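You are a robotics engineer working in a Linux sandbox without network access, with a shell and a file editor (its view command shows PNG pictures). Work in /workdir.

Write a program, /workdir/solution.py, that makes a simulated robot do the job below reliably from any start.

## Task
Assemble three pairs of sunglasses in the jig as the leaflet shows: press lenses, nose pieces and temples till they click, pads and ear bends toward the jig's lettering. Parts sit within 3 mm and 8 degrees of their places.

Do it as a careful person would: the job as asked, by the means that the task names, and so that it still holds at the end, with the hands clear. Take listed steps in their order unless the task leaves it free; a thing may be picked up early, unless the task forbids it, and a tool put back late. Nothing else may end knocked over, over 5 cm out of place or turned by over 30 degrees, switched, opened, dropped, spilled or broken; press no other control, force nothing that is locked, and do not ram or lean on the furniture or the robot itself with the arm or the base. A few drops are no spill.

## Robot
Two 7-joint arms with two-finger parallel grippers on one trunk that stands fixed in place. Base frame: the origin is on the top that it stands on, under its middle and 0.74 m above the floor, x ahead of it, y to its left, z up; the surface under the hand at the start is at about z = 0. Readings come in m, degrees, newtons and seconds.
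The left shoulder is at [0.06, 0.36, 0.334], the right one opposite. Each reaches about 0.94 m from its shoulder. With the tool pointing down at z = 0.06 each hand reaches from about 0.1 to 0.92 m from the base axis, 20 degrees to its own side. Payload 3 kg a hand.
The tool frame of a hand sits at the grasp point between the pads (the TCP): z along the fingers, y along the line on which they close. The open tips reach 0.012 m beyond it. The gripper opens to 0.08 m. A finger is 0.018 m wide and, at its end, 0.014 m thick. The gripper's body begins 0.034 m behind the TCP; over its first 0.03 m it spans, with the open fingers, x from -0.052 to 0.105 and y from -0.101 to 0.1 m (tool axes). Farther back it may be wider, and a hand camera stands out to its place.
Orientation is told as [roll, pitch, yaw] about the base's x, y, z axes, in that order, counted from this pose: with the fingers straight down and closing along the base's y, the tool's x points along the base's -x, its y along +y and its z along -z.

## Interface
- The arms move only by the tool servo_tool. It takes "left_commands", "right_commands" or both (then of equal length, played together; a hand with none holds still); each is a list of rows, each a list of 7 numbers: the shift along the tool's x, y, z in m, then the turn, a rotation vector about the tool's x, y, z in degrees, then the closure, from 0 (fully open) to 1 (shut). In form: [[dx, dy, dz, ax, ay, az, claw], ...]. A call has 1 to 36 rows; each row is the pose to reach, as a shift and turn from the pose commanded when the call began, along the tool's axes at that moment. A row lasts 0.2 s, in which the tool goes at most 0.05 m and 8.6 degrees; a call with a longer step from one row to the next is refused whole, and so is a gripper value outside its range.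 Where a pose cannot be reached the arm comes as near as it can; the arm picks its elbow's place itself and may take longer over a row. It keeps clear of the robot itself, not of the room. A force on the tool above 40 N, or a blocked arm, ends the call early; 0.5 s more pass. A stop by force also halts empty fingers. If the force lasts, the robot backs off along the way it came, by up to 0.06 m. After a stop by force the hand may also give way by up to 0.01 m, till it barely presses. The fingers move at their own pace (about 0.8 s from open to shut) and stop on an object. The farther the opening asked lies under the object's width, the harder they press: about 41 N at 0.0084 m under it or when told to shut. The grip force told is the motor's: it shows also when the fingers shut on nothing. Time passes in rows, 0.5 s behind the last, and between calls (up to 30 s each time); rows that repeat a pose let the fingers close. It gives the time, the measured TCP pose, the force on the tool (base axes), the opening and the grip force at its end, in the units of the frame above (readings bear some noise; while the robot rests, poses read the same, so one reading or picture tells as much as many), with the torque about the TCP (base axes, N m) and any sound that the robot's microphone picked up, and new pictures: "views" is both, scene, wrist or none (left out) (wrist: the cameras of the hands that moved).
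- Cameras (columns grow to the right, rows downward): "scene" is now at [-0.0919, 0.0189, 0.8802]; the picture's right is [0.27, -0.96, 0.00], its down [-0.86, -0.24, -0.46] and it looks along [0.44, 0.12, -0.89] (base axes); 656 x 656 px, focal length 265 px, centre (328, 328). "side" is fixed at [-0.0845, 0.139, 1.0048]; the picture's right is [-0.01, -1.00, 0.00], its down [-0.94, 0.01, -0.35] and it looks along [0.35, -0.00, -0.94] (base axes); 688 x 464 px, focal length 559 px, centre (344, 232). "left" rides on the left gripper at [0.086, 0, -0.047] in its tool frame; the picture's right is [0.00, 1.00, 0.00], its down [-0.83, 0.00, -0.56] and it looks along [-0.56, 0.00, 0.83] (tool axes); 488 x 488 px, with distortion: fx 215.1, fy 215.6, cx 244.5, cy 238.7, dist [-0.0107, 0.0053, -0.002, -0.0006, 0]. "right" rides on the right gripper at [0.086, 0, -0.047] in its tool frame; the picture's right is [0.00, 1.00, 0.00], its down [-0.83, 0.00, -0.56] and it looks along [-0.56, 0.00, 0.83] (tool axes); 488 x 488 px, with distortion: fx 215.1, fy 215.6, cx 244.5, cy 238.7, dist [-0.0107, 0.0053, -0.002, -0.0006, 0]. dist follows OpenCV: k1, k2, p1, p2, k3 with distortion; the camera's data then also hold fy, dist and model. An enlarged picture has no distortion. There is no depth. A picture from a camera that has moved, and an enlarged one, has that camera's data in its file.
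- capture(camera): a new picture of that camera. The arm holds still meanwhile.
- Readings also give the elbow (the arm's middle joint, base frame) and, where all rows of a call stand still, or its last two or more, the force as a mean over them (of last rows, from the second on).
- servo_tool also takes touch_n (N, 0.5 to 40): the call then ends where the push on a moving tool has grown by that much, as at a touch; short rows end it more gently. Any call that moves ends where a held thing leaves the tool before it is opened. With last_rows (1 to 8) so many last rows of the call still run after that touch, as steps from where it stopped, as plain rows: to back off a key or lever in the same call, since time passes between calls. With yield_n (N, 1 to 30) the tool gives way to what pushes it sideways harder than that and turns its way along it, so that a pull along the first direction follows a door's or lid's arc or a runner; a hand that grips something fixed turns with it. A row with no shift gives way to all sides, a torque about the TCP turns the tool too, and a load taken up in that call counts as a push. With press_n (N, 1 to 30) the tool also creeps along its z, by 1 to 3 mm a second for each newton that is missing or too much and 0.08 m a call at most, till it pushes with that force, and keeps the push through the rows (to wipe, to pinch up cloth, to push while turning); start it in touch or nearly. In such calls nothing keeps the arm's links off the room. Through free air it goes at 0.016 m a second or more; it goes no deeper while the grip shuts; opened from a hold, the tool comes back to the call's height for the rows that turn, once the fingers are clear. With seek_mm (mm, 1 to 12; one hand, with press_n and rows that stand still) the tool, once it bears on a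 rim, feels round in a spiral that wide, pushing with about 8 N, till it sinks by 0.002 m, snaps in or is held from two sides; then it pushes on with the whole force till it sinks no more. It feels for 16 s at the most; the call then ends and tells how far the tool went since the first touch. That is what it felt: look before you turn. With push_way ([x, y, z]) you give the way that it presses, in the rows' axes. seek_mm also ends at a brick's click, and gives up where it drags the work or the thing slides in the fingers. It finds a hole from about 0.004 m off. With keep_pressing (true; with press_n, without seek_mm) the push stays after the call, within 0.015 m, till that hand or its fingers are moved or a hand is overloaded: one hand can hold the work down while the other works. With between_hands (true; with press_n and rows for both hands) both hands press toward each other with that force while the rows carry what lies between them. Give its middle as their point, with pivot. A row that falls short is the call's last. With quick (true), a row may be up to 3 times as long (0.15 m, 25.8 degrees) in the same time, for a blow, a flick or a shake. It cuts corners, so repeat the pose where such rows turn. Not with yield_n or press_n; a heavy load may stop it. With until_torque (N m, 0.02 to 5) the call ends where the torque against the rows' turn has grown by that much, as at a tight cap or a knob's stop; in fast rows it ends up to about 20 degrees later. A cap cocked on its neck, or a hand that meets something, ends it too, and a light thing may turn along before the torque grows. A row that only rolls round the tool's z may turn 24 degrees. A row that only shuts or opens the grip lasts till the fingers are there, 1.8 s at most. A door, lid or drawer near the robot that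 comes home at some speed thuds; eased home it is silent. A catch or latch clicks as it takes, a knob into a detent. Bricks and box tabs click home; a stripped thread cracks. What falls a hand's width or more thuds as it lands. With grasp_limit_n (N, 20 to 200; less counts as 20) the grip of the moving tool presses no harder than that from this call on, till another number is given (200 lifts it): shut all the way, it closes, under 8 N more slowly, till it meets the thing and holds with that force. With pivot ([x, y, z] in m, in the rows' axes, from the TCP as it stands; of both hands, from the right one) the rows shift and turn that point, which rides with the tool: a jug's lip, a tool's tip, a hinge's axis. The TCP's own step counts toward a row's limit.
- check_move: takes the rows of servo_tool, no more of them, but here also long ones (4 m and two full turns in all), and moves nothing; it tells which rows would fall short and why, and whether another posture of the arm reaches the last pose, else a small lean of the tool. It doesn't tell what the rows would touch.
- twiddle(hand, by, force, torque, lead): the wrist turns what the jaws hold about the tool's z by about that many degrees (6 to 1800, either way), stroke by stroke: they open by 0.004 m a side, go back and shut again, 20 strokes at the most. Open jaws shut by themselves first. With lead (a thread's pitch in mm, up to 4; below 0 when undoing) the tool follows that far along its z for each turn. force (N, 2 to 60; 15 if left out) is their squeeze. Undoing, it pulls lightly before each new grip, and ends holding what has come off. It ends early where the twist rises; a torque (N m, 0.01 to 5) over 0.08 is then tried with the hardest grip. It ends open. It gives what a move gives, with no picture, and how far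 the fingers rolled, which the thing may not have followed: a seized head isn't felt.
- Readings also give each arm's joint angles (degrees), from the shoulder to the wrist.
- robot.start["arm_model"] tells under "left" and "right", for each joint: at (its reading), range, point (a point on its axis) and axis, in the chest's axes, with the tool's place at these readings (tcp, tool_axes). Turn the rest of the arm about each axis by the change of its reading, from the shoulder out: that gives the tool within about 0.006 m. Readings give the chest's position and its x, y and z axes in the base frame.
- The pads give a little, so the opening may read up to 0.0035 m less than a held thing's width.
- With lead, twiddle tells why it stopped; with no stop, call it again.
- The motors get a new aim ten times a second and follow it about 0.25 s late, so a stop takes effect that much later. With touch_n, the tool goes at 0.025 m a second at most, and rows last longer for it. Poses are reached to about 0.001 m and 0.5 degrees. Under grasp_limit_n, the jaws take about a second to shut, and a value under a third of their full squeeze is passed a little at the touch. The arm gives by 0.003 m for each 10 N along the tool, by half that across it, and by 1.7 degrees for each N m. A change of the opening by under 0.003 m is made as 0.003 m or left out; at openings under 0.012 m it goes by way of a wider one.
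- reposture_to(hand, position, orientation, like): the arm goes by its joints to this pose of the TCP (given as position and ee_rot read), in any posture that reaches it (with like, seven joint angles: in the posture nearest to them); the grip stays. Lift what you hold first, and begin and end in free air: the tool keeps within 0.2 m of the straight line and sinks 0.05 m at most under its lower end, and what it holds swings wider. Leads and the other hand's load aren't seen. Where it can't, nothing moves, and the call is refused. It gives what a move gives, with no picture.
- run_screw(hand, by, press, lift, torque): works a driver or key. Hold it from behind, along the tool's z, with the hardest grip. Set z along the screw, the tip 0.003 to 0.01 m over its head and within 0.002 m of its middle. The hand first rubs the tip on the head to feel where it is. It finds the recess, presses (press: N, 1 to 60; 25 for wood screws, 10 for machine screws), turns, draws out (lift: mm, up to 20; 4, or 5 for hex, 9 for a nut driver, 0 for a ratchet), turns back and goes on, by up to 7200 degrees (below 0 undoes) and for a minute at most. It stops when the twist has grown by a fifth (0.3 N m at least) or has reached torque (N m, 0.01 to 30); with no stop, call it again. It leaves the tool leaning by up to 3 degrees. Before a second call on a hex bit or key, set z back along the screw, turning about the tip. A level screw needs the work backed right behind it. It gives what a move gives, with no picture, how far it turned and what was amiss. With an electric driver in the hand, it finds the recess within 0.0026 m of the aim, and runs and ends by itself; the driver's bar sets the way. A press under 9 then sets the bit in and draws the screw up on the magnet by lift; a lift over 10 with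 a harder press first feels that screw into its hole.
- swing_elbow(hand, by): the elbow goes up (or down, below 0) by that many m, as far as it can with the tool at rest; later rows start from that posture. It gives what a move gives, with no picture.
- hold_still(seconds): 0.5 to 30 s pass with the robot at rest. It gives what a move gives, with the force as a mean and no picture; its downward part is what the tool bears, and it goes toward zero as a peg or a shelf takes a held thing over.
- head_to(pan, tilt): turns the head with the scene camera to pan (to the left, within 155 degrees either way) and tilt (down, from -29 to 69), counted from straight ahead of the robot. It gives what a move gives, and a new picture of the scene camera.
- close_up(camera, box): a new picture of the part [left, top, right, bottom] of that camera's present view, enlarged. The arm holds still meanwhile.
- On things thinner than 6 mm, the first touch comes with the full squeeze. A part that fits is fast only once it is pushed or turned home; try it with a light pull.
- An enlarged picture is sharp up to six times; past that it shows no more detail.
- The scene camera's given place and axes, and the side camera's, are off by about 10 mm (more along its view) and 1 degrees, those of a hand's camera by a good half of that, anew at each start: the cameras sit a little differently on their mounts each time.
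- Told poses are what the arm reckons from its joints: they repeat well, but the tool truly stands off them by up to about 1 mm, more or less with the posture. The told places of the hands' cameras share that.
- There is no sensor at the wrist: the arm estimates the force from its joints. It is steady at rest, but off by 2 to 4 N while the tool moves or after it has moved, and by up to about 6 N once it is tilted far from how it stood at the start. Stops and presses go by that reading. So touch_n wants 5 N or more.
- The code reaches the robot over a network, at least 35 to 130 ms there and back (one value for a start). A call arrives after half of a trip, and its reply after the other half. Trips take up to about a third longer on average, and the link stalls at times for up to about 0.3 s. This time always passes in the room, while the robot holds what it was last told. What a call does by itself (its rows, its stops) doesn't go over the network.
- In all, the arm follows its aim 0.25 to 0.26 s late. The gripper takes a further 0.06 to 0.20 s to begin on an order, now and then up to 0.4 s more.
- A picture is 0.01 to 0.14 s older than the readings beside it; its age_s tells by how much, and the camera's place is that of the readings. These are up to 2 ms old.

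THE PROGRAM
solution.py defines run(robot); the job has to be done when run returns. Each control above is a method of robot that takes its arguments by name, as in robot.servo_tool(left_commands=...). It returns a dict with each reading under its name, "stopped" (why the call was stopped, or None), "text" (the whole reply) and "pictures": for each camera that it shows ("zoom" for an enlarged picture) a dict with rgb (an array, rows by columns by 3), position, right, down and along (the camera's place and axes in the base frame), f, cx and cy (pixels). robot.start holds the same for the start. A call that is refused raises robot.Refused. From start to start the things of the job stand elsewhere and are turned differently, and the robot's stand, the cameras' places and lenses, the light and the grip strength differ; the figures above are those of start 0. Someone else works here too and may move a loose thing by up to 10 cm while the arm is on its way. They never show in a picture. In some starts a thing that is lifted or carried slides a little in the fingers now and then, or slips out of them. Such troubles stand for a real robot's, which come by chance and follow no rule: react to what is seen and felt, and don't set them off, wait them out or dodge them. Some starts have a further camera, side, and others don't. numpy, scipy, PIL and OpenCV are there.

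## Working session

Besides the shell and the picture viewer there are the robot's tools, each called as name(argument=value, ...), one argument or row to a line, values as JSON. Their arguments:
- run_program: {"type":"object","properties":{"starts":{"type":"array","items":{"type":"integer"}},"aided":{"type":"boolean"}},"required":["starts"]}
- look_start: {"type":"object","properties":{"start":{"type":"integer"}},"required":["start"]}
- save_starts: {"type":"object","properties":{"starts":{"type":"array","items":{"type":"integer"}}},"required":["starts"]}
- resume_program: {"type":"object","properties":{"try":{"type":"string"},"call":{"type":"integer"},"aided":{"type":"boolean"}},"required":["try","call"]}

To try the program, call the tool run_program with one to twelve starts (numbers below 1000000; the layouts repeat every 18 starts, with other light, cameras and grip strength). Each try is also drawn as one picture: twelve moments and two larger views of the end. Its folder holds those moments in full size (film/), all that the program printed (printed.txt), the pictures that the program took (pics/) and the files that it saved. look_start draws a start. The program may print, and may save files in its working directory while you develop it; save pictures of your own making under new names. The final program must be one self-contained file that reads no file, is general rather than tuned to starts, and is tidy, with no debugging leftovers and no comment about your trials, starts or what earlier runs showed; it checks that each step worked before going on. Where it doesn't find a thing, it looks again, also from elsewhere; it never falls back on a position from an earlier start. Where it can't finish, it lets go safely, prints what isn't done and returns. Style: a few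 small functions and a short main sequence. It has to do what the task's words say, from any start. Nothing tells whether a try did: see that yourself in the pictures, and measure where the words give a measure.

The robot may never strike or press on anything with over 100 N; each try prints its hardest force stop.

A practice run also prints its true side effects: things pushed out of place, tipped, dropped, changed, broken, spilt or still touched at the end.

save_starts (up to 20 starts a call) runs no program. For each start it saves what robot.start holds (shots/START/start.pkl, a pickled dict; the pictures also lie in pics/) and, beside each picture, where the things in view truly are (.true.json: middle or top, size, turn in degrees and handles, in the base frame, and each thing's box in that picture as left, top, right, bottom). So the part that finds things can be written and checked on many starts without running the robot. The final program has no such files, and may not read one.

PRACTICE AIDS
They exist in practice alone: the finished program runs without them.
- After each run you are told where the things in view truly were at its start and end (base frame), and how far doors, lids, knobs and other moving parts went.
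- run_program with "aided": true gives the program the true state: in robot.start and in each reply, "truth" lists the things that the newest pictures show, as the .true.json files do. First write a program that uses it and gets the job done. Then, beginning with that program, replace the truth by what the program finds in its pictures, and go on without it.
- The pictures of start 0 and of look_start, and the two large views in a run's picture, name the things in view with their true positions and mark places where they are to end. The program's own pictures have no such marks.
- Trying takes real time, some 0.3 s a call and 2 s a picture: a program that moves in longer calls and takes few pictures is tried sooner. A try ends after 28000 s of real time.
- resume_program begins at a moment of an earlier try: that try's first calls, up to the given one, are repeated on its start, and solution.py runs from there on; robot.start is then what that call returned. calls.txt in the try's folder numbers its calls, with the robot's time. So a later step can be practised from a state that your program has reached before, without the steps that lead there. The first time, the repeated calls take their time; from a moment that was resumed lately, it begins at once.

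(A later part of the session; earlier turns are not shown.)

```bash
cd /workdir && cat src/30_vision.py src/40_parts.py
```

```text
# ---------------------------------------------------------------- vision

TRAITS = np.array([[1 / 3, 1, 0], [1 / 3, -1, -1], [1 / 3, 0, 1]], np.float32)


class Picture:
    """An image, its pinhole camera, the colour it gives to grey, and the (shape, pose) pairs in its way."""

    def __init__(self, image, camera, focal, centre, grey=160, blockers=()):
        self.image, self.camera, self.focal, self.centre = image, camera, focal, centre
        self.grey, self.blockers = grey, blockers

    def project(self, points):
        local = (points - place(self.camera)) @ self.camera[:3, :3]
        return local[..., :2] / np.maximum(local[..., 2:], 1) * self.focal + self.centre

    def shows(self, points):
        pixels = self.project(points)
        seen = ((pixels > 3) & (pixels < np.array(self.image.shape[1::-1]) - 4)).all(1)
        for shape, pose in self.blockers:
            seen &= ~shape.hides(apply(inv(pose), points), place(inv(pose) @ self.camera))
        return seen

    def around(self, point, radius, grain):
        """The part round a point, turned to face it and resampled to a grain in mm a pixel."""
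        sight = point - place(self.camera)
        right = unit(np.cross(self.camera[:3, 1], sight))
        axes = np.c_[right, np.cross(unit(sight), right), unit(sight)]
        return self.warped(axes, norm(sight) / grain, np.full(2, radius / grain), np.full(2, int(2 * radius / grain)))

    def warped(self, axes, focal, centre, size):
        """The view from the same place with other axes and another lens."""
        def lens(f, c):
            return np.array([[f, 0, c[0]], [0, f, c[1]], [0, 0, 1]])
        fine = int(np.clip(np.ceil(self.focal / focal), 1, 6))
        mapping = lens(focal * fine, (centre + .5) * fine - .5) @ axes.T @ self.camera[:3, :3]
        image = cv2.warpPerspective(self.image, mapping @ inv(lens(self.focal, self.centre)), tuple(size * fine),
                                    flags=cv2.INTER_LINEAR, borderMode=cv2.BORDER_REPLICATE)
        image = cv2.resize(image, tuple(size), interpolation=cv2.INTER_AREA)
        return Picture(image, frame(place(self.camera), axes), focal, centre, self.grey)

    def from_above(self, point, size, grain):
        """A map of the level square round a point, in which things keep their size wherever they lie."""
        sight = (point - place(self.camera)) @ DOWN[:3, :3] / grain
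        return self.warped(DOWN[:3, :3], sight[2], size / 2 - sight[:2], np.full(2, size))

    def tones(self):
        return cv2.GaussianBlur(np.sqrt(self.image.astype(np.float32)), (0, 0), 0.9)

    def edge_field(self):
        """For each pixel a complex number: how surely an edge runs there, at twice the angle of its normal."""
        tones = self.tones()
        slope = cv2.Sobel(tones, cv2.CV_32F, 1, 0, scale=1 / 8) + 1j * cv2.Sobel(tones, cv2.CV_32F, 0, 1, scale=1 / 8)
        field = (slope ** 2).sum(2)
        strength = np.sqrt(np.abs(field))
        return field / (strength + 1e-6) / (strength + 0.3)


def sample(image, pixels):
    rows, columns = (np.clip(pixels[..., k] + .5, 0, image.shape[1 - k] - 1).astype(int) for k in (1, 0))
    return image[rows, columns]


def seen_outline(shape, pose, picture, count):
    points, along = shape.outline(place(inv(pose) @ picture.camera), count)
    seen = picture.shows(apply(pose, points))
    return points[seen], along[seen]


def edge_pixels(picture, poses, points, along):
    """Where edge points fall in the picture, and their normals there as complex numbers."""
    pixels = picture.project(apply(poses, points))
    tangent = (picture.project(apply(poses, points + along / 10)) - pixels) @ (1, 1j)
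    return pixels, 1j * tangent / (np.abs(tangent) + 1e-9)


def doubt(pose, picture, spread):
    """The covariance of a pose from its spread along and about its axes, and along the line of sight."""
    sight = np.r_[unit(place(inv(pose) @ picture.camera)), 0, 0, 0] * spread[6]
    return np.diag(np.square(spread[:6])) + np.outer(sight, sight)


def climb(shape, guess, pictures, spread, grains, pivot):
    """Improves a rough pose by drawing many round it and following those that best lie on edges."""
    centred = guess @ pivot
    mean, scatter = np.zeros(6), doubt(centred, pictures[0], spread)
    prior, margin = inv(scatter), 2.5 * np.trace(scatter[:3, :3]) ** .5
    pose = guess
    for grain in grains:
        views = []
        for picture in pictures:
            patch = picture.around(apply(pose, shape.middle)[0], 1.1 * shape.radius + margin, grain)
            views.append((patch, patch.edge_field(), seen_outline(shape, pose, picture, 200)))
        for _ in range(4):
            steps = rng.multivariate_normal(mean, scatter, 200)
            poses = centred @ untwist(steps) @ inv(pivot)
            scores = -0.002 * (steps @ prior * steps).sum(1)
            for patch, field, outline in views:
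                pixels, normals = edge_pixels(patch, poses, *outline)
                scores += (sample(field, pixels) * normals.conj() ** 2).real.sum(1) / 150 / len(views)
            best = steps[np.argsort(-scores)[:16]]
            mean, scatter = best.mean(0), 0.7 * np.cov(best.T) + 0.3 * scatter
        pose = centred @ untwist(mean) @ inv(pivot)
    return pose


def nearest_edges(tones, pixels, normals, reach):
    """Along each normal, the distance to the likeliest edge within about reach pixels, and a weight for it."""
    steps = np.arange(-2 * reach - 2, 2 * reach + 2.1, .5)
    line = (pixels @ (1, 1j))[:, None] + normals[:, None] * steps
    values = cv2.remap(tones, line.real.astype(np.float32), line.imag.astype(np.float32), cv2.INTER_CUBIC,
                       borderMode=cv2.BORDER_REPLICATE)
    slope = norm(values[:, 2:] - values[:, :-2], axis=2)
    before, here, after, steps = slope[:, :-2], slope[:, 1:-1], slope[:, 2:], steps[2:-2]
    merit = (here >= before) * (here > after) * np.minimum(here, .6) * np.exp(-(steps / reach) ** 2 / 2)
    best = np.arange(len(merit)), merit.argmax(1)
    nudge = (before - after)[best] / np.minimum((before - 2 * here + after)[best], -1e-9) / 4
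    return steps[best[1]] + np.clip(nudge, -.5, .5), np.clip((merit[best] - .06) / .3, 0, 1)


def polish(shape, guess, pictures, spread, grain, pivot=np.eye(4)):
    """Fits the shape's edges to the nearest edges in the pictures."""
    centred = guess @ pivot
    patches = [picture.around(apply(guess, shape.middle)[0], 1.15 * shape.radius + 5, grain) for picture in pictures]
    tones = [patch.tones() for patch in patches]
    step, prior = np.zeros(6), 3 * inv(doubt(centred, pictures[0], spread))
    for reach in (3, 2.5, 2, 1.5, 1.5):
        poses = centred @ untwist(step + np.eye(7, 6, -1) / 100) @ inv(pivot)
        table = np.zeros((0, 8))
        for picture, patch, tone in zip(pictures, patches, tones):
            pixels, normals = edge_pixels(patch, poses, *seen_outline(shape, poses[0], picture, 400))
            if normals.size:
                slopes = ((pixels[1:] - pixels[0]) @ (1, 1j) * normals[0].conj()).real * 100
                table = np.vstack([table, np.column_stack([*slopes, *nearest_edges(tone, pixels[0], normals[0], reach)])])
        slopes, gaps, weights, change = table[:, :6], table[:, 6], table[:, 7], np.zeros(6)
        for _ in range(6):
            trust = weights / (1 + (2 * (gaps - slopes @ change) / reach) ** 2)
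            change = np.linalg.solve(slopes.T * trust @ slopes + prior, slopes.T * trust @ gaps - prior @ step)
        step += change
    return centred @ untwist(step) @ inv(pivot)


def fit(shape, guess, pictures, spread, grain, pivot=None):
    """The pose near a guess that suits the pictures best.

    The spread counts in the frame of a pivot, or else at the shape's middle along the base's axes."""
    pivot = frame(shape.middle, guess[:3, :3].T) if pivot is None else pivot
    rough = climb(shape, guess, pictures, spread, (4 * grain, 2.5 * grain, 1.5 * grain), pivot)
    return polish(shape, rough, pictures, spread, grain, pivot)


def support(shape, pose, picture, grain):
    """From 0 to 1, how well the picture shows the shape's edges on all of its sides."""
    patch = picture.around(apply(pose, shape.middle)[0], 1.15 * shape.radius + 5, grain)
    pixels, normals = edge_pixels(patch, pose, *seen_outline(shape, pose, picture, 400))
    if len(pixels) < 30:
        return 0
    gaps, weights = nearest_edges(patch.tones(), pixels, normals, 1.5)
    found = weights / (1 + gaps ** 2) * (np.cos(np.angle(sample(patch.edge_field(), pixels) / normals ** 2)) > .6)
    outward = normals * np.sign(((pixels - patch.centre) @ (1, 1j) / normals).real)
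    sides = (np.angle(outward) / np.pi * 3 + 3).astype(int) % 6
    counts = np.bincount(sides)
    return np.exp(np.average(np.log(np.bincount(sides, found) / (counts + 1e-9) + .02), weights=np.minimum(counts, 12)))


def solve_mount(jig, jig_views, finger_views):
    """The error in a camera's told place, and the jig's pose, from (told camera, fitted pose) pairs."""
    def gaps(view, pose, mount, marks):
        camera, seen = view
        a, b = apply(inv(camera) @ seen, marks), apply(inv(camera @ mount) @ pose, marks)
        return ((a[:, :2] / a[:, 2:] - b[:, :2] / b[:, 2:]) * a[:, 2:]).ravel()

    def residuals(x):
        mount, pose = untwist(x[:6]), jig @ untwist([*x[6:9], 0, 0, x[9]])
        pads = np.vstack([rectangle(0, 0, z, 9, 25) for z in (-5, 12)])
        return np.concatenate([*[gaps(view, pose, mount, rectangle(0, 0, 10, 110, 90)) for view in jig_views],
                               *[4 * gaps(view, np.eye(4), mount, pads) for view in finger_views],
                               x[:6] * np.repeat([.03, .3], 3)])

    x = least_squares(residuals, np.zeros(10), loss='soft_l1', f_scale=.4).x
    return untwist(x[:6]), jig @ untwist([*x[6:9], 0, 0, x[9]])


def skin_colours(shape, pose, picture, count=150):
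    points = apply(pose, shape.skin(place(inv(pose) @ picture.camera), count))
    return sample(picture.image, picture.project(points[picture.shows(points)]))


def traits(colours, grey):
    """The logarithms of brightness, redness and blueness."""
    return np.log(colours / grey + .03).astype(np.float32) @ TRAITS


def likeness(colours, grey, tint):
    """How well colours suit a tint, which is a mean and a spread of their traits."""
    return np.exp(-(((traits(colours, grey) - tint[0]) / tint[1]) ** 2).sum(-1) / 2).astype(np.float32)


def silhouette(picture, tint):
    """A picture of only those patches that have a tint's hue, without the edges that show through them."""
    found = traits(cv2.GaussianBlur(picture.image, (0, 0), .7), picture.grey)
    hue = found @ (0, 1, 1j) / complex(*tint[0][1:])
    share = np.clip([3 * hue.real - .6, 2 - np.abs(np.angle(hue)) / .45, 3 + 4 * (tint[0][0] - found[..., 0])], 0, 1).prod(0)
    image = 160 * np.exp(share[..., None] * (tint[0] @ inv(TRAITS)))
    return Picture(image.astype(np.uint8), picture.camera, picture.focal, picture.centre, 160, picture.blockers)


def bow(picture, pose, half_width):
    """The thickness of a thin thing seen along a pose's x, and how far its middle bows toward the pose's -z."""
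    across, up = np.meshgrid(np.linspace(-1, 1, 25), np.arange(-9, 9.1, .25))
    tones = sample(picture.tones(), picture.project(apply(pose, np.stack([0 * up, across * half_width, up], -1))))
    cover = np.clip(norm(tones - np.linspace(tones[0], tones[-1], len(tones)), axis=2) / 2 - .4, 1e-6, 1)
    return cover.sum(0).mean() / 4, np.polyfit(across[0], (cover * up).sum(0) / cover.sum(0), 2)[0]


def correlate(spectrum, pixels, values):
    """The mean of a map times the values at some pixels, for every shift of those pixels."""
    template = np.zeros(spectrum.shape, np.complex64)
    columns, rows = np.round(pixels - len(spectrum) / 2).astype(int).T
    np.add.at(template, (rows, columns), values / len(pixels))
    return spectrum * fft.fft2(template).conj()


def matches(shape, tint, attitudes, picture, point, reach, grain):
    """Rough poses within reach of a point, from the best match of outline and colour on."""
    size = fft.next_fast_len(int(2 * (reach + 1.3 * shape.radius) / grain))
    view = picture.from_above(point, size, grain)
    edges = fft.fft2(view.edge_field().astype(np.complex64))
    colour = fft.fft2(likeness(view.image, picture.grey, tint))
    surround = correlate(colour, view.project(oval(*point, shape.radius, shape.radius)), -.4)
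    poses, scores = frame(point) @ np.array(attitudes) @ shift(*-shape.middle), []
    for pose in poses:
        eye = place(inv(pose) @ view.camera)
        pixels, normals = edge_pixels(view, pose, *shape.outline(eye, int(12 * shape.radius / grain)))
        inside = correlate(colour, view.project(apply(pose, shape.skin(eye, 100))), .6)
        scores.append(fft.ifft2(correlate(edges, pixels, normals ** 2) + inside + surround).real)
    best, choice = np.max(scores, 0), np.argmax(scores, 0)
    rows, columns = np.nonzero(best == cv2.dilate(best, np.ones((9, 9))))
    offsets = np.c_[size / 2 - columns, rows - size / 2, 0 * rows] * grain
    return [frame(offsets[k]) @ poses[choice[rows[k], columns[k]]] for k in np.argsort(-best[rows, columns])
            if np.abs(offsets[k]).max() <= reach]


# ---------------------------------------------------------------- the parts and their grips

Grip = namedtuple('Grip', 'pose opening width cost rough', defaults=[False])
Seat = namedtuple('Seat', 'kind colour place')
TILTS = range(-40, 41, 10)


def tip_drop(tilt):
    """How far the rounded fingertips reach below the middle of the pads when the hand leans."""
    sine, cosine = np.sin(np.radians(abs(tilt))), np.cos(np.radians(tilt))
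    return max(x * sine + z * cosine for x, z in ((5.5, 9), (7.9, 7.6), (8.8, 5.7)))


def grips(tips, opening, width, cost=0, tilts=TILTS):
    """Grips that close along the y of a frame, with the fingertips just down to its origin."""
    return [Grip(tips @ shift(z=tip_drop(tilt)) @ turn('y', tilt) @ turn('z', flip) @ DOWN @ shift(z=-3),
                 opening, width, cost + abs(tilt) / 40) for tilt in tilts for flip in (0, 180)]


def yaws(step, stop=360, rest=np.eye(4)):
    return list(turns('z', range(0, stop, step)) @ rest)


def tilted(attitudes, tilts, asides):
    """Four groups of attitudes that are tilted, toward the four sides."""
    return [[turn('yz', tilt, way + aside) @ turn('z', -way - aside) @ attitude
             for tilt, aside, attitude in product(tilts, asides, attitudes)] for way in range(0, 360, 90)]


@dataclass(eq=False)
class Kind:
    """A sort of part."""
    name: str
    count: int
    shape: Shape
    tint: tuple
    attitudes: list                 # groups of ways in which it may lie
    grips: list
    twins: tuple = (np.eye(4),)     # turns that leave it the same
    flips: tuple = (np.eye(4),)     # turns that only leave it looking the same
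    rests: tuple = (np.eye(4),)     # how it can be laid down
    leans: tuple = (0,)             # how far from level it may come to its seat
    grain: float = .45              # mm a pixel for fitting
    sure: float = .27               # the merit from which a sighting counts
    force: float = 22               # of the grip
    slack: float = 3                # how far above a grip the fingers may stop
    leeway: float = 2.5             # how far the jaws may close on it as it settles between them
    gap: float = 3.5                # how far above its seat it may touch

    def __post_init__(self):
        self.cloud = self.shape.cloud(2)
        self.hull = self.cloud[ConvexHull(self.cloud).vertices]
        self.box = np.array([[self.cloud.min(0), self.cloud.max(0)]])


class Part:
    def __init__(self, kind, pose, merit):
        self.kind, self.pose, self.merit, self.seat, self.tries = kind, pose, merit, None, 0
        self.may_have_tumbled, self.was_held = True, False

    def middle(self):
        return apply(self.pose, self.kind.shape.middle)[0]

    def cloud(self):
        return apply(self.pose, self.kind.cloud)

    def stands(self):
        return np.ptp(self.cloud()[:, 2]) > 125

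    def is_doubtful(self):
        """A part that has defied several tries to grip it may be a mistaken sighting."""
        return not self.seat and not self.was_held and self.tries % 5 == 4

    def may_be_flipped(self):
        return self.may_have_tumbled and self.kind in LENS.values()

    def rough_grips(self):
        """Grips across the part as it lies, or across its upper portion. They serve to move it but may let it turn."""
        found, cloud = [], self.cloud()
        for yaw, share in product(yaws(10, 180), (0, .6)):
            points = apply(inv(yaw), cloud[cloud[:, 2] >= np.quantile(cloud[:, 2], share)])
            sides = [points[np.abs(points[:, 1] - end(points[:, 1])) < .7] for end in (np.min, np.max)]
            a, b = (side.mean(0) for side in sides)
            if (np.abs(b - a) < (13, 60, 5)).all() and np.ptp(np.vstack(sides)[:, 0]) < 45:
                for depth in (.3, 1, 3):
                    aside = rng.uniform(-4, 4) * (self.tries > 2)
                    tips = inv(self.pose) @ yaw @ shift(*(a + b) / 2) @ shift(aside, 0, -abs(b[2] - a[2]) / 2 - depth)
                    found += grips(tips, b[1] - a[1] + 9, b[1] - a[1], 4 + 9 * share + abs(b[0] - a[0]) / 8 - depth / 4,
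                                   (-54, -46, -35, -24, -12, 0, 12, 24, 35, 46, 54))
        return [grip._replace(rough=True) for grip in found]


def front_kind(colour, tint):
    lens = LENSES[colour]
    bridge = 23.2 if colour == 'black' else 27.5
    choices = grips(shift(z=1.2), 52, bridge) + grips(shift(z=2.8), 52, bridge, 1.5)
    for side in (-1, 1):
        choices += grips(shift(0, 33 * side, 1.5) @ turn('z', 90), 2 * lens[0] + 18, 2 * lens[0] + 7, 2.5)
        choices += grips(shift(8, 67 * side, 6) @ turn('z', 90), 24, 12, 3.5)
        inner, outer = (oval(0, 33 * side, 1.2, *lens, offset, 12) for offset in (-1.3, 4))
        for a, b in zip(inner, outer):
            if abs(a[0]) > 1:
                heading = np.degrees(np.arctan2(a[0] - b[0], b[1] - a[1]))
                choices += grips(frame((a + b) / 2) @ turn('z', heading), 15, 5, 4, range(-40, 41, 20))
    choices += [grip._replace(pose=shift(z=6.4) @ turn('x', 180) @ grip.pose) for grip in choices if grip.width > 20]
    rests = [np.eye(4), turn('yx', 11, 180)]
    return Kind(f'{colour} front', 1, front_shape(lens), tint, [yaws(5, rest=rest) for rest in rests], choices,
                rests=rests, leeway=6, gap=2.5)


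def lens_kind(colour, name, tint):
    half_x, half_y, _ = LENSES[colour]
    choices = grips(shift(z=-.5), 2 * half_y + 12, 2 * half_y - 1, 2)
    for aside, height, cost in ((0, -.5, 0), (0, .6, 3), (-4, .3, 4), (4, .3, 4)):
        choices += grips(shift(0, aside, height) @ turn('z', 90), 2 * half_x + 12, 2 * half_x - 1, cost)
    flat, flips = yaws(180 if half_x == half_y else 30, 180), [np.eye(4), shift(z=2) @ turn('x', 180)]
    return Kind(f'{name} lens', 2, lens_shape(LENSES[colour]), tint, [flat, *tilted(flat, (30, 55), (-30, 0, 30))], choices,
                twins=yaws(20 if half_x == half_y else 180), flips=flips, rests=flips, leans=(0, -6, 6),
                sure=.36, slack=1.5, gap=7)


def nose_kind():
    choices, flips = [], [np.eye(4), turn('x', 180)]
    for side in (-1, 1):
        across = turn('z', -17.6 * side) @ shift(-8, -4.05 * side)
        choices += grips(across @ shift(z=-2.8), 30, 19) + grips(across, 26, 19, 1.5)
    sideways = turn('zx', -17.6, 90)
    attitudes = [yaws(15), yaws(15, rest=sideways) + yaws(20, rest=turn('y', -90)), *tilted(yaws(15), [30], [0])]
    return Kind('nose piece', 3, nose_shape(), ((.25, .02, -.01), (.35, .08, .08)), attitudes, choices,
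                flips=flips, rests=[*flips, *sideways @ flips], grain=.23, sure=.24)


def temple_kind(colour, tint):
    choices = [grip for x, z, cost in ((-4, 94, 0), (-8, 101, .5), (-12.5, 107, 1))
               for grip in grips(shift(x, 0, z), 22, 4.5, cost, range(-50, 51, 10))]
    places = (80, 6.2, 4), (62, 6.9, 4.5), (44, 8, 5), (28, 9.3, 6), (16, 9.6, 7)
    for roll, (z, width, cost) in product(range(0, 360, 90), places):
        across, height = (width, 4.5) if roll % 180 else (4.5, width)
        choices += grips(shift(z=z) @ turn('yz', 90, roll) @ shift(z=.8 - height / 2), 20, across, cost)
    attitudes = [yaws(4, rest=turn('yzx', 12, roll, 90)) for roll in range(0, 360, 45)]
    return Kind(f'{colour} temple', 2, temple_shape(), tint, attitudes, choices,
                rests=[*turns('x', (90, -90)), *turns('y', (-60, 60))], sure=.2, force=200, gap=4)


FRONT = {'cream': front_kind('cream', ((-.08, .08, -.16), (.4, .1, .1))),
         'red': front_kind('red', ((-1.1, 1.05, -.08), (.5, .35, .2))),
         'black': front_kind('black', ((-1.6, .1, -.1), (.5, .2, .2)))}
TEMPLE = {'cream': temple_kind('cream', ((-.25, .12, -.2), (.4, .08, .09))),
          'red': temple_kind('red', ((-1.2, .95, -.22), (.5, .35, .22))),
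          'black': temple_kind('black', ((-1.55, .2, -.25), (.5, .18, .25)))}
LENS = {'cream': lens_kind('cream', 'blue', ((-.8, -.25, .7), (.45, .3, .35))),
        'red': lens_kind('red', 'brown', ((-1.15, .5, -.55), (.45, .2, .28))),
        'black': lens_kind('black', 'green', ((-1, -.45, -.4), (.45, .25, .25)))}
NOSE = nose_kind()
KINDS = [*FRONT.values(), *LENS.values(), NOSE, *TEMPLE.values()]
STEPS = [[Seat(FRONT[c], c, (row, 0, 13)) for c, row in ROWS.items()],
         [Seat(LENS[c], c, (row, y, 15.6)) for c, row in ROWS.items() for y in (-33, 33)],
         [Seat(NOSE, c, (row + 8, 0, 23.8)) for c, row in ROWS.items()],
         [Seat(TEMPLE[c], c, (row + 8, y, 25.4)) for c, row in ROWS.items() for y in (-66.5, 66.5)]]


def merit(kind, pose, pictures):
    """From 0 to 1, how well the pictures show a part of this kind at a pose."""
    marks = []
    for picture in pictures:
        colours = skin_colours(kind.shape, pose, picture)
        suits = likeness(colours, picture.grey, kind.tint).sum() / max(len(colours), 10)
        marks.append(support(kind.shape, pose, picture, max(kind.grain, .35)) * suits ** .5)
    return np.prod(marks) ** (1 / len(marks))


def sightings(kind, pictures, point, reach, count, guesses=()):
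    """The likeliest parts of a kind within reach of a point, the best first."""
    shape, seeds, found = kind.shape, [(pose, pictures) for pose in guesses], []
    for picture, attitudes in product(pictures, kind.attitudes):
        rough = matches(shape, kind.tint, attitudes, picture, np.r_[point[:2], 14], reach, 4 * kind.grain)
        views = sorted(pictures, key=lambda other: other is not picture)
        seeds += [(pose, views) for pose in rough[:count + 6] if picture.shows(apply(pose, shape.middle))[0]][:count]
    for (pose, views), tilt in product(seeds, (1.5, 15)):
        if likeness(skin_colours(shape, pose, views[0]), views[0].grey, kind.tint).sum() > 10:
            pose = fit(shape, pose, views, (2, 2, 2, tilt, tilt, 8, 7), max(kind.grain, .35))
            way_up = guesses[0][:3, 2] + .6 * UP if guesses else UP
            pose = max(pose @ kind.flips, key=lambda flipped: flipped[:3, 2] @ way_up)
            lies_flat = np.abs(pose[2, :3]).max() > .998
            found.append(Part(kind, pose, merit(kind, pose, pictures) * (1 if lies_flat else .92)))
    return sorted(found, key=lambda part: -part.merit)
```

```bash
cd /workdir && cat src/50_arm.py src/60_plan.py
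```

```text
# ---------------------------------------------------------------- the arms

class Mishap(Exception):
    """A step did not go as meant."""


class Gone(Mishap):
    """A part is no longer where it was."""

    def __init__(self, part, how):
        super().__init__(f'a {part.kind.name} {how}')
        self.part = part


class Chain:
    """The kinematics of one arm."""

    def __init__(self, start, name):
        model = start['arm_model'][name]
        chest = frame(np.multiply(start['chest position'], 1000), np.transpose(start['chest axes']))
        self.points = apply(chest, np.multiply(model['point'], 1000))
        self.axes = unit(model['axis'] @ chest[:3, :3].T)
        self.tool = chest @ frame(np.multiply(model['tcp'], 1000), np.transpose(model['tool_axes']))
        self.rest = np.array(model['at'])
        self.low, self.high = np.transpose(model['range']) + [[4], [-4]]
        self.low[1] = -60       # the arm is not to swing back, where nothing is known of the room

    def forward(self, joints):
        """For rows of joint angles: the tool's poses, and points on and directions of the joints' axes."""
        turns = Rotation.from_rotvec((self.axes * (joints - self.rest)[:, :, None]).reshape(-1, 3), degrees=True)
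        axes, offset, points, ways = np.eye(3)[None].repeat(len(joints), 0), 0, [], []
        for point, axis, rotation in zip(self.points, self.axes, turns.as_matrix().reshape(-1, 7, 3, 3).swapaxes(0, 1)):
            points.append(axes @ point + offset)
            ways.append(axes @ axis)
            axes = axes @ rotation
            offset = points[-1] - axes @ point
        return frame(offset, axes) @ self.tool, np.stack(points, 1), np.stack(ways, 1)

    def solve(self, pose, joints, rounds=30):
        """Moves rows of joint angles toward a tool pose. Returns them, and which of them reach it."""
        for _ in range(rounds):
            tools, points, ways = self.forward(joints)
            angles = Rotation.from_matrix(pose[:3, :3] @ tools[:, :3, :3].swapaxes(1, 2)).as_rotvec()
            errors = np.c_[place(pose) - place(tools), 200 * angles]
            if np.abs(errors).max() < .5:
                break
            effects = np.concatenate([np.cross(ways, place(tools)[:, None] - points), 200 * ways], 2)
            weights = np.tile([1, 1, .3, 1, 1, 1, 1], (len(joints), 1))
            for _ in range(2):
                weighted = effects * weights[:, :, None]
                pulls = np.linalg.solve(weighted.swapaxes(1, 2) @ effects + 100 * np.eye(6), errors[:, :, None])
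                steps = np.degrees(weighted @ pulls)[:, :, 0]
                weights = np.where(np.where(steps < 0, joints <= self.low, joints >= self.high), .001, weights)
            joints = np.clip(joints + steps / np.maximum(1, np.abs(steps).max(1)[:, None] / 25), self.low, self.high)
        return joints, np.abs(errors).max(1) < 1

    def postures(self, pose):
        """Rows of joint angles that reach a tool pose."""
        sign, (x, y, _) = self.axes[0, 2], place(pose) - self.points[0]
        bends = [(0, 0, 40), (25, 0, 40), (-25, 0, 40), (0, 70, 15), (0, -70, 15)]
        bends += [(elbow, wrist, -15) for elbow in (-30, 0, 30) for wrist in (-140, 140)]
        seeds = np.array([(sign * np.degrees(np.arctan2(y, x)), 10, a, 130, b, c, 0) for a, b, c in bends])
        roll = inv(self.forward(seeds)[0]) @ pose
        seeds[:, 6] = (sign * np.degrees(np.arctan2(roll[:, 1, 0] - roll[:, 0, 1], roll[:, 0, 0] + roll[:, 1, 1]))
                       + 225) % 360 - 225
        joints, reached = self.solve(pose, seeds)
        return joints[reached]

    def strain(self, joints):
        """How awkward postures are: twisted, or near the joints' ends."""
        room = np.minimum(joints - self.low, self.high - joints)
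        return np.abs(joints[:, 4]) / 100 + np.abs(joints[:, 2]) / 60 + np.maximum(0, 1.5 - room / 8).sum(1)

    def bones(self, joints):
        """The middles of balls that fill the arm from the shoulder to the wrist, for rows of joint angles."""
        tools, points, ways = (np.swapaxes(array, 0, 1) for array in self.forward(joints))
        shoulder = [points[1] + side * ways[1] for side in (-70, 0, 70)]
        elbow = [points[2], points[3] - 55 * ways[3], points[3] + 55 * ways[3]]
        forearm = np.linspace(points[3], points[4], 5)
        wrist = [*forearm[3:] - 72 * ways[5], points[6] - 107 * tools[:3, :, 2].T, points[6]]
        return np.stack([*shoulder, *np.linspace(points[1], points[2], 4)[1:-1], *elbow, *forearm, *wrist], 1)


def hand_boxes(narrow, wide):
    """The room that the hand takes with its jaws between two openings, as low and high corners in the tool frame."""
    boxes = [(-24, -105, -100, 24, 105, -32), (-36, -50, -110, 36, 50, -42), (-48, -48, -200, 48, 48, -97),
             (-56, -19, -88, -28, 19, -40), (30, -21, -103, 113, 21, -42)]
    for half, inner, outer, back, tip in ((5.5, 0, 14.5, 0, 12), (8.8, 0, 15, -7, 9.5), (10, 8, 21, -16, -6),
                                          (10.5, 13, 27, -37, -16)):
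        near, far = narrow / 2 + inner, wide / 2 + outer
        boxes += [(-half, near, back, half, far, tip), (-half, -far, back, half, -near, tip)]
    return np.reshape(boxes, (-1, 2, 3))


@cache
def hand_cloud(narrow, wide, step):
    return Shape(*[box(*corners.T.ravel()) for corners in hand_boxes(narrow, wide)]).cloud(step)


BALL = 70 * unit(Shape(box(-1, 1, -1, 1, -1, 1)).cloud(.5))


def camera_pose(shot):
    axes = Rotation.from_matrix(np.transpose([shot['right'], shot['down'], shot['along']])).as_matrix()
    return frame(np.multiply(shot['position'], 1000), axes)


class Arm:
    """One arm with its gripper and camera."""

    def __init__(self, robot, name):
        self.robot, self.name, self.chain = robot, name, Chain(robot.start, name)
        self.lens = robot.start['pictures'][name]
        self.mount, self.grey, self.claw, self.snapped = np.eye(4), 160, 0, False
        self.held, self.grip, self.failures, self.trail = None, None, [], []
        self.read(robot.start)
        self.aim, self.camera = self.pose, inv(self.pose) @ camera_pose(self.lens)
        self.base = self.chain.points[0, :2]
        self.foot = Shape(solid(lathe(*self.base, [(100, 0), (100, 20), (82, 50), (82, 420)], 40))).cloud(15)
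        self.parking = shift(350, self.base[1], 700) @ DOWN
        postures = self.chain.postures(self.parking)
        self.parked = postures[self.chain.strain(postures).argmin()]

    def read(self, reply):
        position, angles = np.multiply(reply[f'{self.name}_position'], 1000), reply[f'{self.name}_ee_rot']
        self.pose, self.joints = frame(position) @ turn('xyz', *angles) @ DOWN, np.array(reply[f'{self.name}_joint angles'])
        self.width, self.push = reply[f'{self.name}_gripper_width'] * 1000, reply[f'{self.name}_contact_force'][2]
        self.snapped |= 'snap' in reply['text']
        if self.held:
            self.held.pose = self.pose @ inv(self.grip.pose)
            if self.width < 1.2 or 'left the tool' in reply['text']:
                part, self.held, self.aim = self.held, None, self.pose
                raise Gone(part, 'slipped out of the fingers')
            if self.width < self.grip.width - (6 if self.grip.rough else self.held.kind.leeway):
                self.grip, self.aim = self.grip._replace(width=self.width, rough=True), self.pose
                raise Mishap(f'a {self.held.kind.name} has turned in the fingers')
        return reply

    def body(self, joints):
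        """Points on the arm and its hand in a posture."""
        bones, tool = self.chain.bones(joints[None])[0], self.chain.forward(joints[None])[0][0]
        return np.vstack([self.foot, *bones[:, None] + BALL, apply(tool, hand_cloud(0, 80, 15))])

    def play(self, poses, **options):
        """Leads the tool through poses, one a row."""
        rows = np.c_[twist(inv(self.aim) @ np.array(poses)) / ([1000] * 3 + [1] * 3), np.full(len(poses), self.claw)]
        try:
            reply = self.read(self.robot.servo_tool(**{f'{self.name}_commands': rows.tolist()}, **options))
        except self.robot.Refused:
            raise Mishap(f'the {self.name} arm refused a move') from None
        strayed = reply['stopped'] or norm(place(poses[-1]) - place(self.pose)) > 1.5
        self.aim = self.pose if strayed else poses[-1]
        return reply

    def glide(self, goal, step=12, **options):
        """Moves the tool in a straight line."""
        way = twist(inv(self.aim) @ goal)
        count = int(np.clip(np.ceil(max(norm(way[:3]) / step, norm(way[3:]) / 4)), 1, 35))
        return self.play([*self.aim @ untwist(np.linspace(0, way, count + 1)[1:]), goal], **options)

    def lower(self, goal):
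        """Moves over a pose, then gently down to it or to a touch on the way. Returns how far above it the tool ends."""
        self.glide(shift(z=self.aim[2, 3] - goal[2, 3]) @ goal)
        if self.aim[2, 3] - goal[2, 3] < 25 or not self.glide(shift(z=18) @ goal, 4, touch_n=8)['stopped']:
            self.glide(goal, 1.2, touch_n=6)
        return self.pose[2, 3] - goal[2, 3]

    def rise(self, height):
        """Lifts the tool straight up to a height."""
        for _ in range(2):
            if self.pose[2, 3] < height - 3:
                self.glide(shift(z=height - self.aim[2, 3]) @ self.aim, 8)

    def jaws(self, opening, **options):
        claw = float(np.clip(1 - opening / 80, 0, 1))
        if claw != self.claw or options:
            self.claw = claw
            self.play([self.aim] * 2, **options)

    def release(self, opening):
        """Slackens the grip before it opens, so that the pads do not flick a light part away."""
        self.held = None
        self.jaws(self.width)
        self.jaws(opening)

    def press(self):
        """Pushes down harder and harder, then eases off. Tells whether something snapped.

        The arm gives sideways as it pushes. Bare fingertips are led back, or they would drag the part round."""
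        way, start = (-self.aim[2, :3]).tolist(), self.pose
        pushes = [(0, dict(press_n=force, push_way=way)) for force in range(6, 31, 4)] + [(1.2, {}), (1, {}), (4, {})]
        for depth, options in pushes:
            x, y, _ = place(start - self.pose) * (self.held is None)
            if self.snapped or self.play([shift(x, y, -depth) @ self.aim] * 4, **options)['stopped']:
                break
        if self.push > 8:
            self.glide(shift(z=(self.push - 4) / 3) @ self.aim, 1.5)
        return self.snapped

    def swing(self, joints, pose=None, halve=True):
        """Goes by the joints to a posture, or leads the tool along the same way. Tells whether it got there."""
        pose = self.chain.forward(joints[None])[0][0] if pose is None else pose
        try:
            reply = self.read(self.robot.reposture_to(hand=self.name, position=(place(pose) / 1000).tolist(),
                                                      orientation=roll_pitch_yaw(pose @ DOWN).tolist(), like=joints.tolist()))
            self.aim = self.pose if reply['stopped'] else pose
        except self.robot.Refused:
            if np.abs(joints - self.joints)[[2, 4]].max() > 30:
                return halve and self.swing((self.joints + joints) / 2, None, False) and self.swing(joints, pose, False)
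            reply = self.play([*self.chain.forward(np.linspace(self.joints, joints, 31)[1:-1])[0], pose, pose])
        if reply['stopped']:
            self.failures.append(pose)
            raise Mishap(f'the {self.name} arm was stopped on its way')
        return norm(place(self.pose) - place(pose)) < 5

    def outline(self):
        """The hand as a (shape, pose) pair."""
        return Shape(*finger_solids(self.width), box(-21, 21, -102, 102, -100, -36)), self.pose

    def snap(self, point=None, radius=0, blockers=()):
        """An enlarged picture of what lies within a radius of a point, or of the whole view."""
        lens, size = self.lens, len(self.lens['rgb'])
        corner, side = np.zeros(2), size
        if point is not None:
            local = apply(inv(self.pose @ self.camera @ self.mount), point)[0]
            side = np.clip(2 * lens['f'] * radius * norm(local) / local[2] ** 2, size / 6, size)
            corner = np.clip(local[:2] / local[2] * lens['f'] + (lens['cx'], lens['cy']) - side / 2, 0, size - side)
        shot = self.robot.close_up(camera=self.name, box=[int(v) for v in (*corner, *corner + side)])['pictures']['zoom']
        return Picture(shot['rgb'], camera_pose(shot) @ self.mount, shot['f'], np.array([shot['cx'], shot['cy']]) - .5,
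                       self.grey, [self.outline(), *blockers])


# ---------------------------------------------------------------- planning

Stop = namedtuple('Stop', 'arm pose hover joints')
CORNERS = np.indices((2, 2, 2)).reshape(3, -1).T
PALM = np.vstack([low + CORNERS[1::2] * (high - low) for low, high in hand_boxes(0, 0)[:5]])
KNUCKLES, BERTH = ((0, -62, -70), (0, 62, -70)), 141.5     # the robot keeps these that far from its feet's axes


def clearance(poses, boxes, obstacles, cap=15, table=0):
    """For each pose of some boxes, their distance from the table and from obstacle points, up to a cap."""
    room = np.full(len(poses), float(cap))
    for low, high in boxes:
        corners = apply(poses, low + CORNERS * (high - low)).reshape(len(poses), 8, 3)
        room = np.minimum(room, corners[:, :, 2].min(1) - table)
        near = obstacles
        for axis in (2, 1, 0):
            near = near[(near[:, axis] > corners[..., axis].min() - cap) & (near[:, axis] < corners[..., axis].max() + cap)]
        if len(near):
            beyond = np.abs(apply(shift(*-(low + high) / 2) @ inv(poses), near)) - (high - low) / 2
            room = np.minimum(room, (norm(np.maximum(beyond, 0), axis=2) + np.minimum(beyond.max(2), 0)).min(1))
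    return room


def relief(things):
    """A function that tells how far points lie above the table, or above some (shape, pose) pairs on it."""
    heights = np.zeros((2000, 2000), np.float32)
    triangles = np.vstack([apply(pose, shape.triangles) for shape, pose in things])
    for corners in triangles[np.argsort(triangles[:, :, 2].mean(1))]:
        cv2.fillConvexPoly(heights, np.int32(corners[:, :2] + 1000.5), corners[:, 2].mean())
    heights = cv2.erode(heights, np.ones((5, 5)))
    return lambda points: points[..., 2] - sample(heights, points[..., :2] + 1000)


class Room:
    """The free room round one arm, among obstacle points."""

    def __init__(self, arm, obstacles):
        self.arm, self.points = arm, obstacles
        self.tall = KDTree(obstacles[(obstacles[:, 2] > 23) & (norm(obstacles[:, :2] - arm.base, axis=1) > 105)])

    def around_arm(self, joints):
        """For each row of joint angles, the distance of the elbow, forearm and wrist from everything."""
        bones = self.arm.chain.bones(joints)[:, 5:]
        beside = np.hypot(norm(bones[:, :, :2] - self.arm.base * (1, -1), axis=2), np.maximum(bones[:, :, 2] - 400, 0))
        return np.min([bones[:, :, 2] - 25, beside - 102, self.tall.query(bones, distance_upper_bound=80)[0]], (0, 2)) - 58

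    def around_hand(self, poses, cap=15):
        """For each tool pose, the distance of the hand as it is now, with its load, from everything."""
        arm = self.arm
        room = clearance(poses, hand_boxes(arm.width, arm.width), self.points, cap)
        if arm.held:
            room = np.minimum(room, clearance(poses @ inv(arm.grip.pose), arm.held.kind.box, self.points, cap))
        return room

    def along(self, path):
        """For each row of joint angles, the distances of the hand with its load and of the arm from everything."""
        pieces = np.array_split(self.arm.chain.forward(path)[0], len(path) // 10 + 1)
        return np.c_[np.concatenate([self.around_hand(poses) for poses in pieces]), self.around_arm(path)]

    def posture(self, pose, hover, joints_before):
        """The cheapest (cost, Stop) that lets the arm go straight between a hover pose and a pose."""
        chain = self.arm.chain
        high = chain.postures(hover) if norm(place(pose) - chain.points[0]) < 1000 else []
        if not len(high):
            return None
        low, usable = chain.solve(pose, high)
        room = self.around_arm(np.vstack([high, low])).reshape(2, -1).min(0)
        usable &= (np.abs(high - low).max(1) < 40) & (room > 0) & (np.maximum(np.abs(high), np.abs(low))[:, 2] < 47)
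        costs = (chain.strain(high) + chain.strain(low)) / 2 + np.abs(high - joints_before).max(1) / 300
        costs = np.where(usable, costs + np.maximum(0, 1 - room / 20), np.inf)
        return (costs.min(), Stop(self.arm, pose, hover, high[costs.argmin()])) if usable.any() else None

    def approach(self, pose, hand, joints_before, load=None, load_pose=None):
        """The cheapest (cost, Stop) for coming straight down to a pose with the boxes of a hand and of its load."""
        points = self.points[norm(self.points[:, :2] - place(pose)[:2], axis=1) < 240]
        if clearance(pose[None], hand, points, 1)[0] < .2:
            return None
        line = frame(np.outer(np.arange(8, 210, 8), UP))
        way = room = clearance(line @ pose, hand, points)
        if load is not None:
            overhead = points[points[:, 2] > max(35, place(pose)[2] - 20)]
            way = np.minimum(way, clearance(line @ load_pose, load, overhead, table=-np.inf))
            room = np.minimum(room, clearance(line @ load_pose, load, points))
        room = np.where(np.minimum.accumulate(way) > .2, room, 0)[4:]
        heights = np.nonzero(room > np.clip(room.max() - 1, 5, 12))[0] + 4
        offer = self.posture(pose, line[heights[0]] @ pose, joints_before) if len(heights) else None
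        snugness = 2 - clearance(shift(z=2) @ pose[None], hand, points, 2)[0]
        return offer and (offer[0] + heights[0] / 15 + 1.2 * snugness, offer[1])


def cheapest(options, price, enough=4):
    """Prices (estimate, option) pairs, the most hopeful first. Returns the best (cost, result), or None."""
    offers = []
    for estimate, option in sorted(options, key=first):
        if len(offers) >= enough or estimate >= min(map(first, offers), default=np.inf):
            break
        if offer := price(*option):
            offers.append((estimate + offer[0], offer[1]))
    return min(offers, key=first, default=None)


def reach_estimate(arm, poses):
    """A rough cost of tool poses, from their lean, their distances from the shoulders and the failures near them."""
    bases, ends = arm.base * [(1, 1), (1, -1)], apply(poses, KNUCKLES)
    own, other = (norm(place(poses)[..., :2] - base, axis=-1) for base in bases)
    clear = np.all([(norm(ends[..., :2] - base, axis=-1) > BERTH) | (ends[..., 2] > 450) for base in bases], (0, -1))
    failures = sum((norm(place(poses - old), axis=-1) < 30) & (norm((poses - old)[..., :3, :3], axis=(-2, -1)) < .4)
                   for old in arm.failures)
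    awkward = np.maximum(0, 330 - own) / 50 + np.maximum(0, own - 680) / 80 + np.maximum(0, 300 - other) / 100
    lean = angle(-poses[..., :3, 2], UP)
    usable = clear & (lean < 82) & (lowest(poses, PALM) > 0) & (failures < 2)
    return np.where(usable, lean / 25 + awkward + 3 * failures, np.inf)


def waypoints(route, step):
    """The postures along a route after its first, at most a step apart in each joint but the last."""
    counts = np.ceil(np.abs(np.diff(route, axis=0) * ([1] * 6 + [.6])).max(1) / step + 1e-9).astype(int)
    return np.vstack([np.linspace(a, b, count + 1)[1:] for a, b, count in zip(route, route[1:], counts)])


def stepping_stones(arm, goal):
    """Yields postures to go by on the way to a goal, the plainest first: the way it came is one."""
    def lifted(joints, height):
        pose = arm.chain.forward(joints[None])[0][0]
        return arm.chain.solve(shift(z=max(0, height - pose[2, 3])) @ pose, joints[None], 8)[0][0]

    for height in (100, 160, 230, 320, 420):
        yield from (lifted(joints, height) for joints in (arm.joints, goal, (arm.joints + goal) / 2))
    yield from arm.trail
    for _ in range(300):
        blend = rng.dirichlet((.5, .5, .2)) @ (arm.joints, goal, arm.parked) + rng.normal(size=7) * rng.uniform(3, 25)
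        yield lifted(np.clip(blend, arm.chain.low, arm.chain.high), rng.uniform(50, 400))


def find_route(room, goal, plain=True):
    """A list of postures that leads clear of everything from the arm's present one to a goal, or None."""
    def clear(a, b):
        return all((room.along(waypoints([a, b], step)) > need).all() for step in (8, 1.5))

    start = room.arm.joints
    need = np.minimum(room.along(np.array([start, goal])).min(0) - 3, 10)
    if plain and clear(start, goal):
        return [start, goal]
    trees = [[start]], [[goal]]
    for stone in islice(stepping_stones(room.arm, goal), 0 if plain else 15, None):
        nearest = [sorted(tree, key=lambda path: norm(path[-1] - stone) + 40 * len(path))[:3] for tree in trees]
        links = [next((path + [stone] for path in paths if clear(path[-1], stone)), None) for paths in nearest]
        if all(links):
            return links[0] + links[1][-2::-1]
        for tree, link in zip(trees, links):
            tree += [link] if link else []
    return None


def travel(stop, room):
    """Takes the arm to the stop's hover pose by a way that is clear of the obstacles."""
    for plain in (True, False, False):
        route = find_route(room, stop.joints, plain)
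        if route and all(stop.arm.swing(joints) for joints in waypoints(route, 45)[:-1]):
            if stop.arm.swing(stop.joints, stop.hover):
                stop.arm.trail = [*route[-2::-1], *stop.arm.trail][:12]
                return
    stop.arm.failures.append(stop.pose)
    raise Mishap(f'the {stop.arm.name} arm found no way')
```

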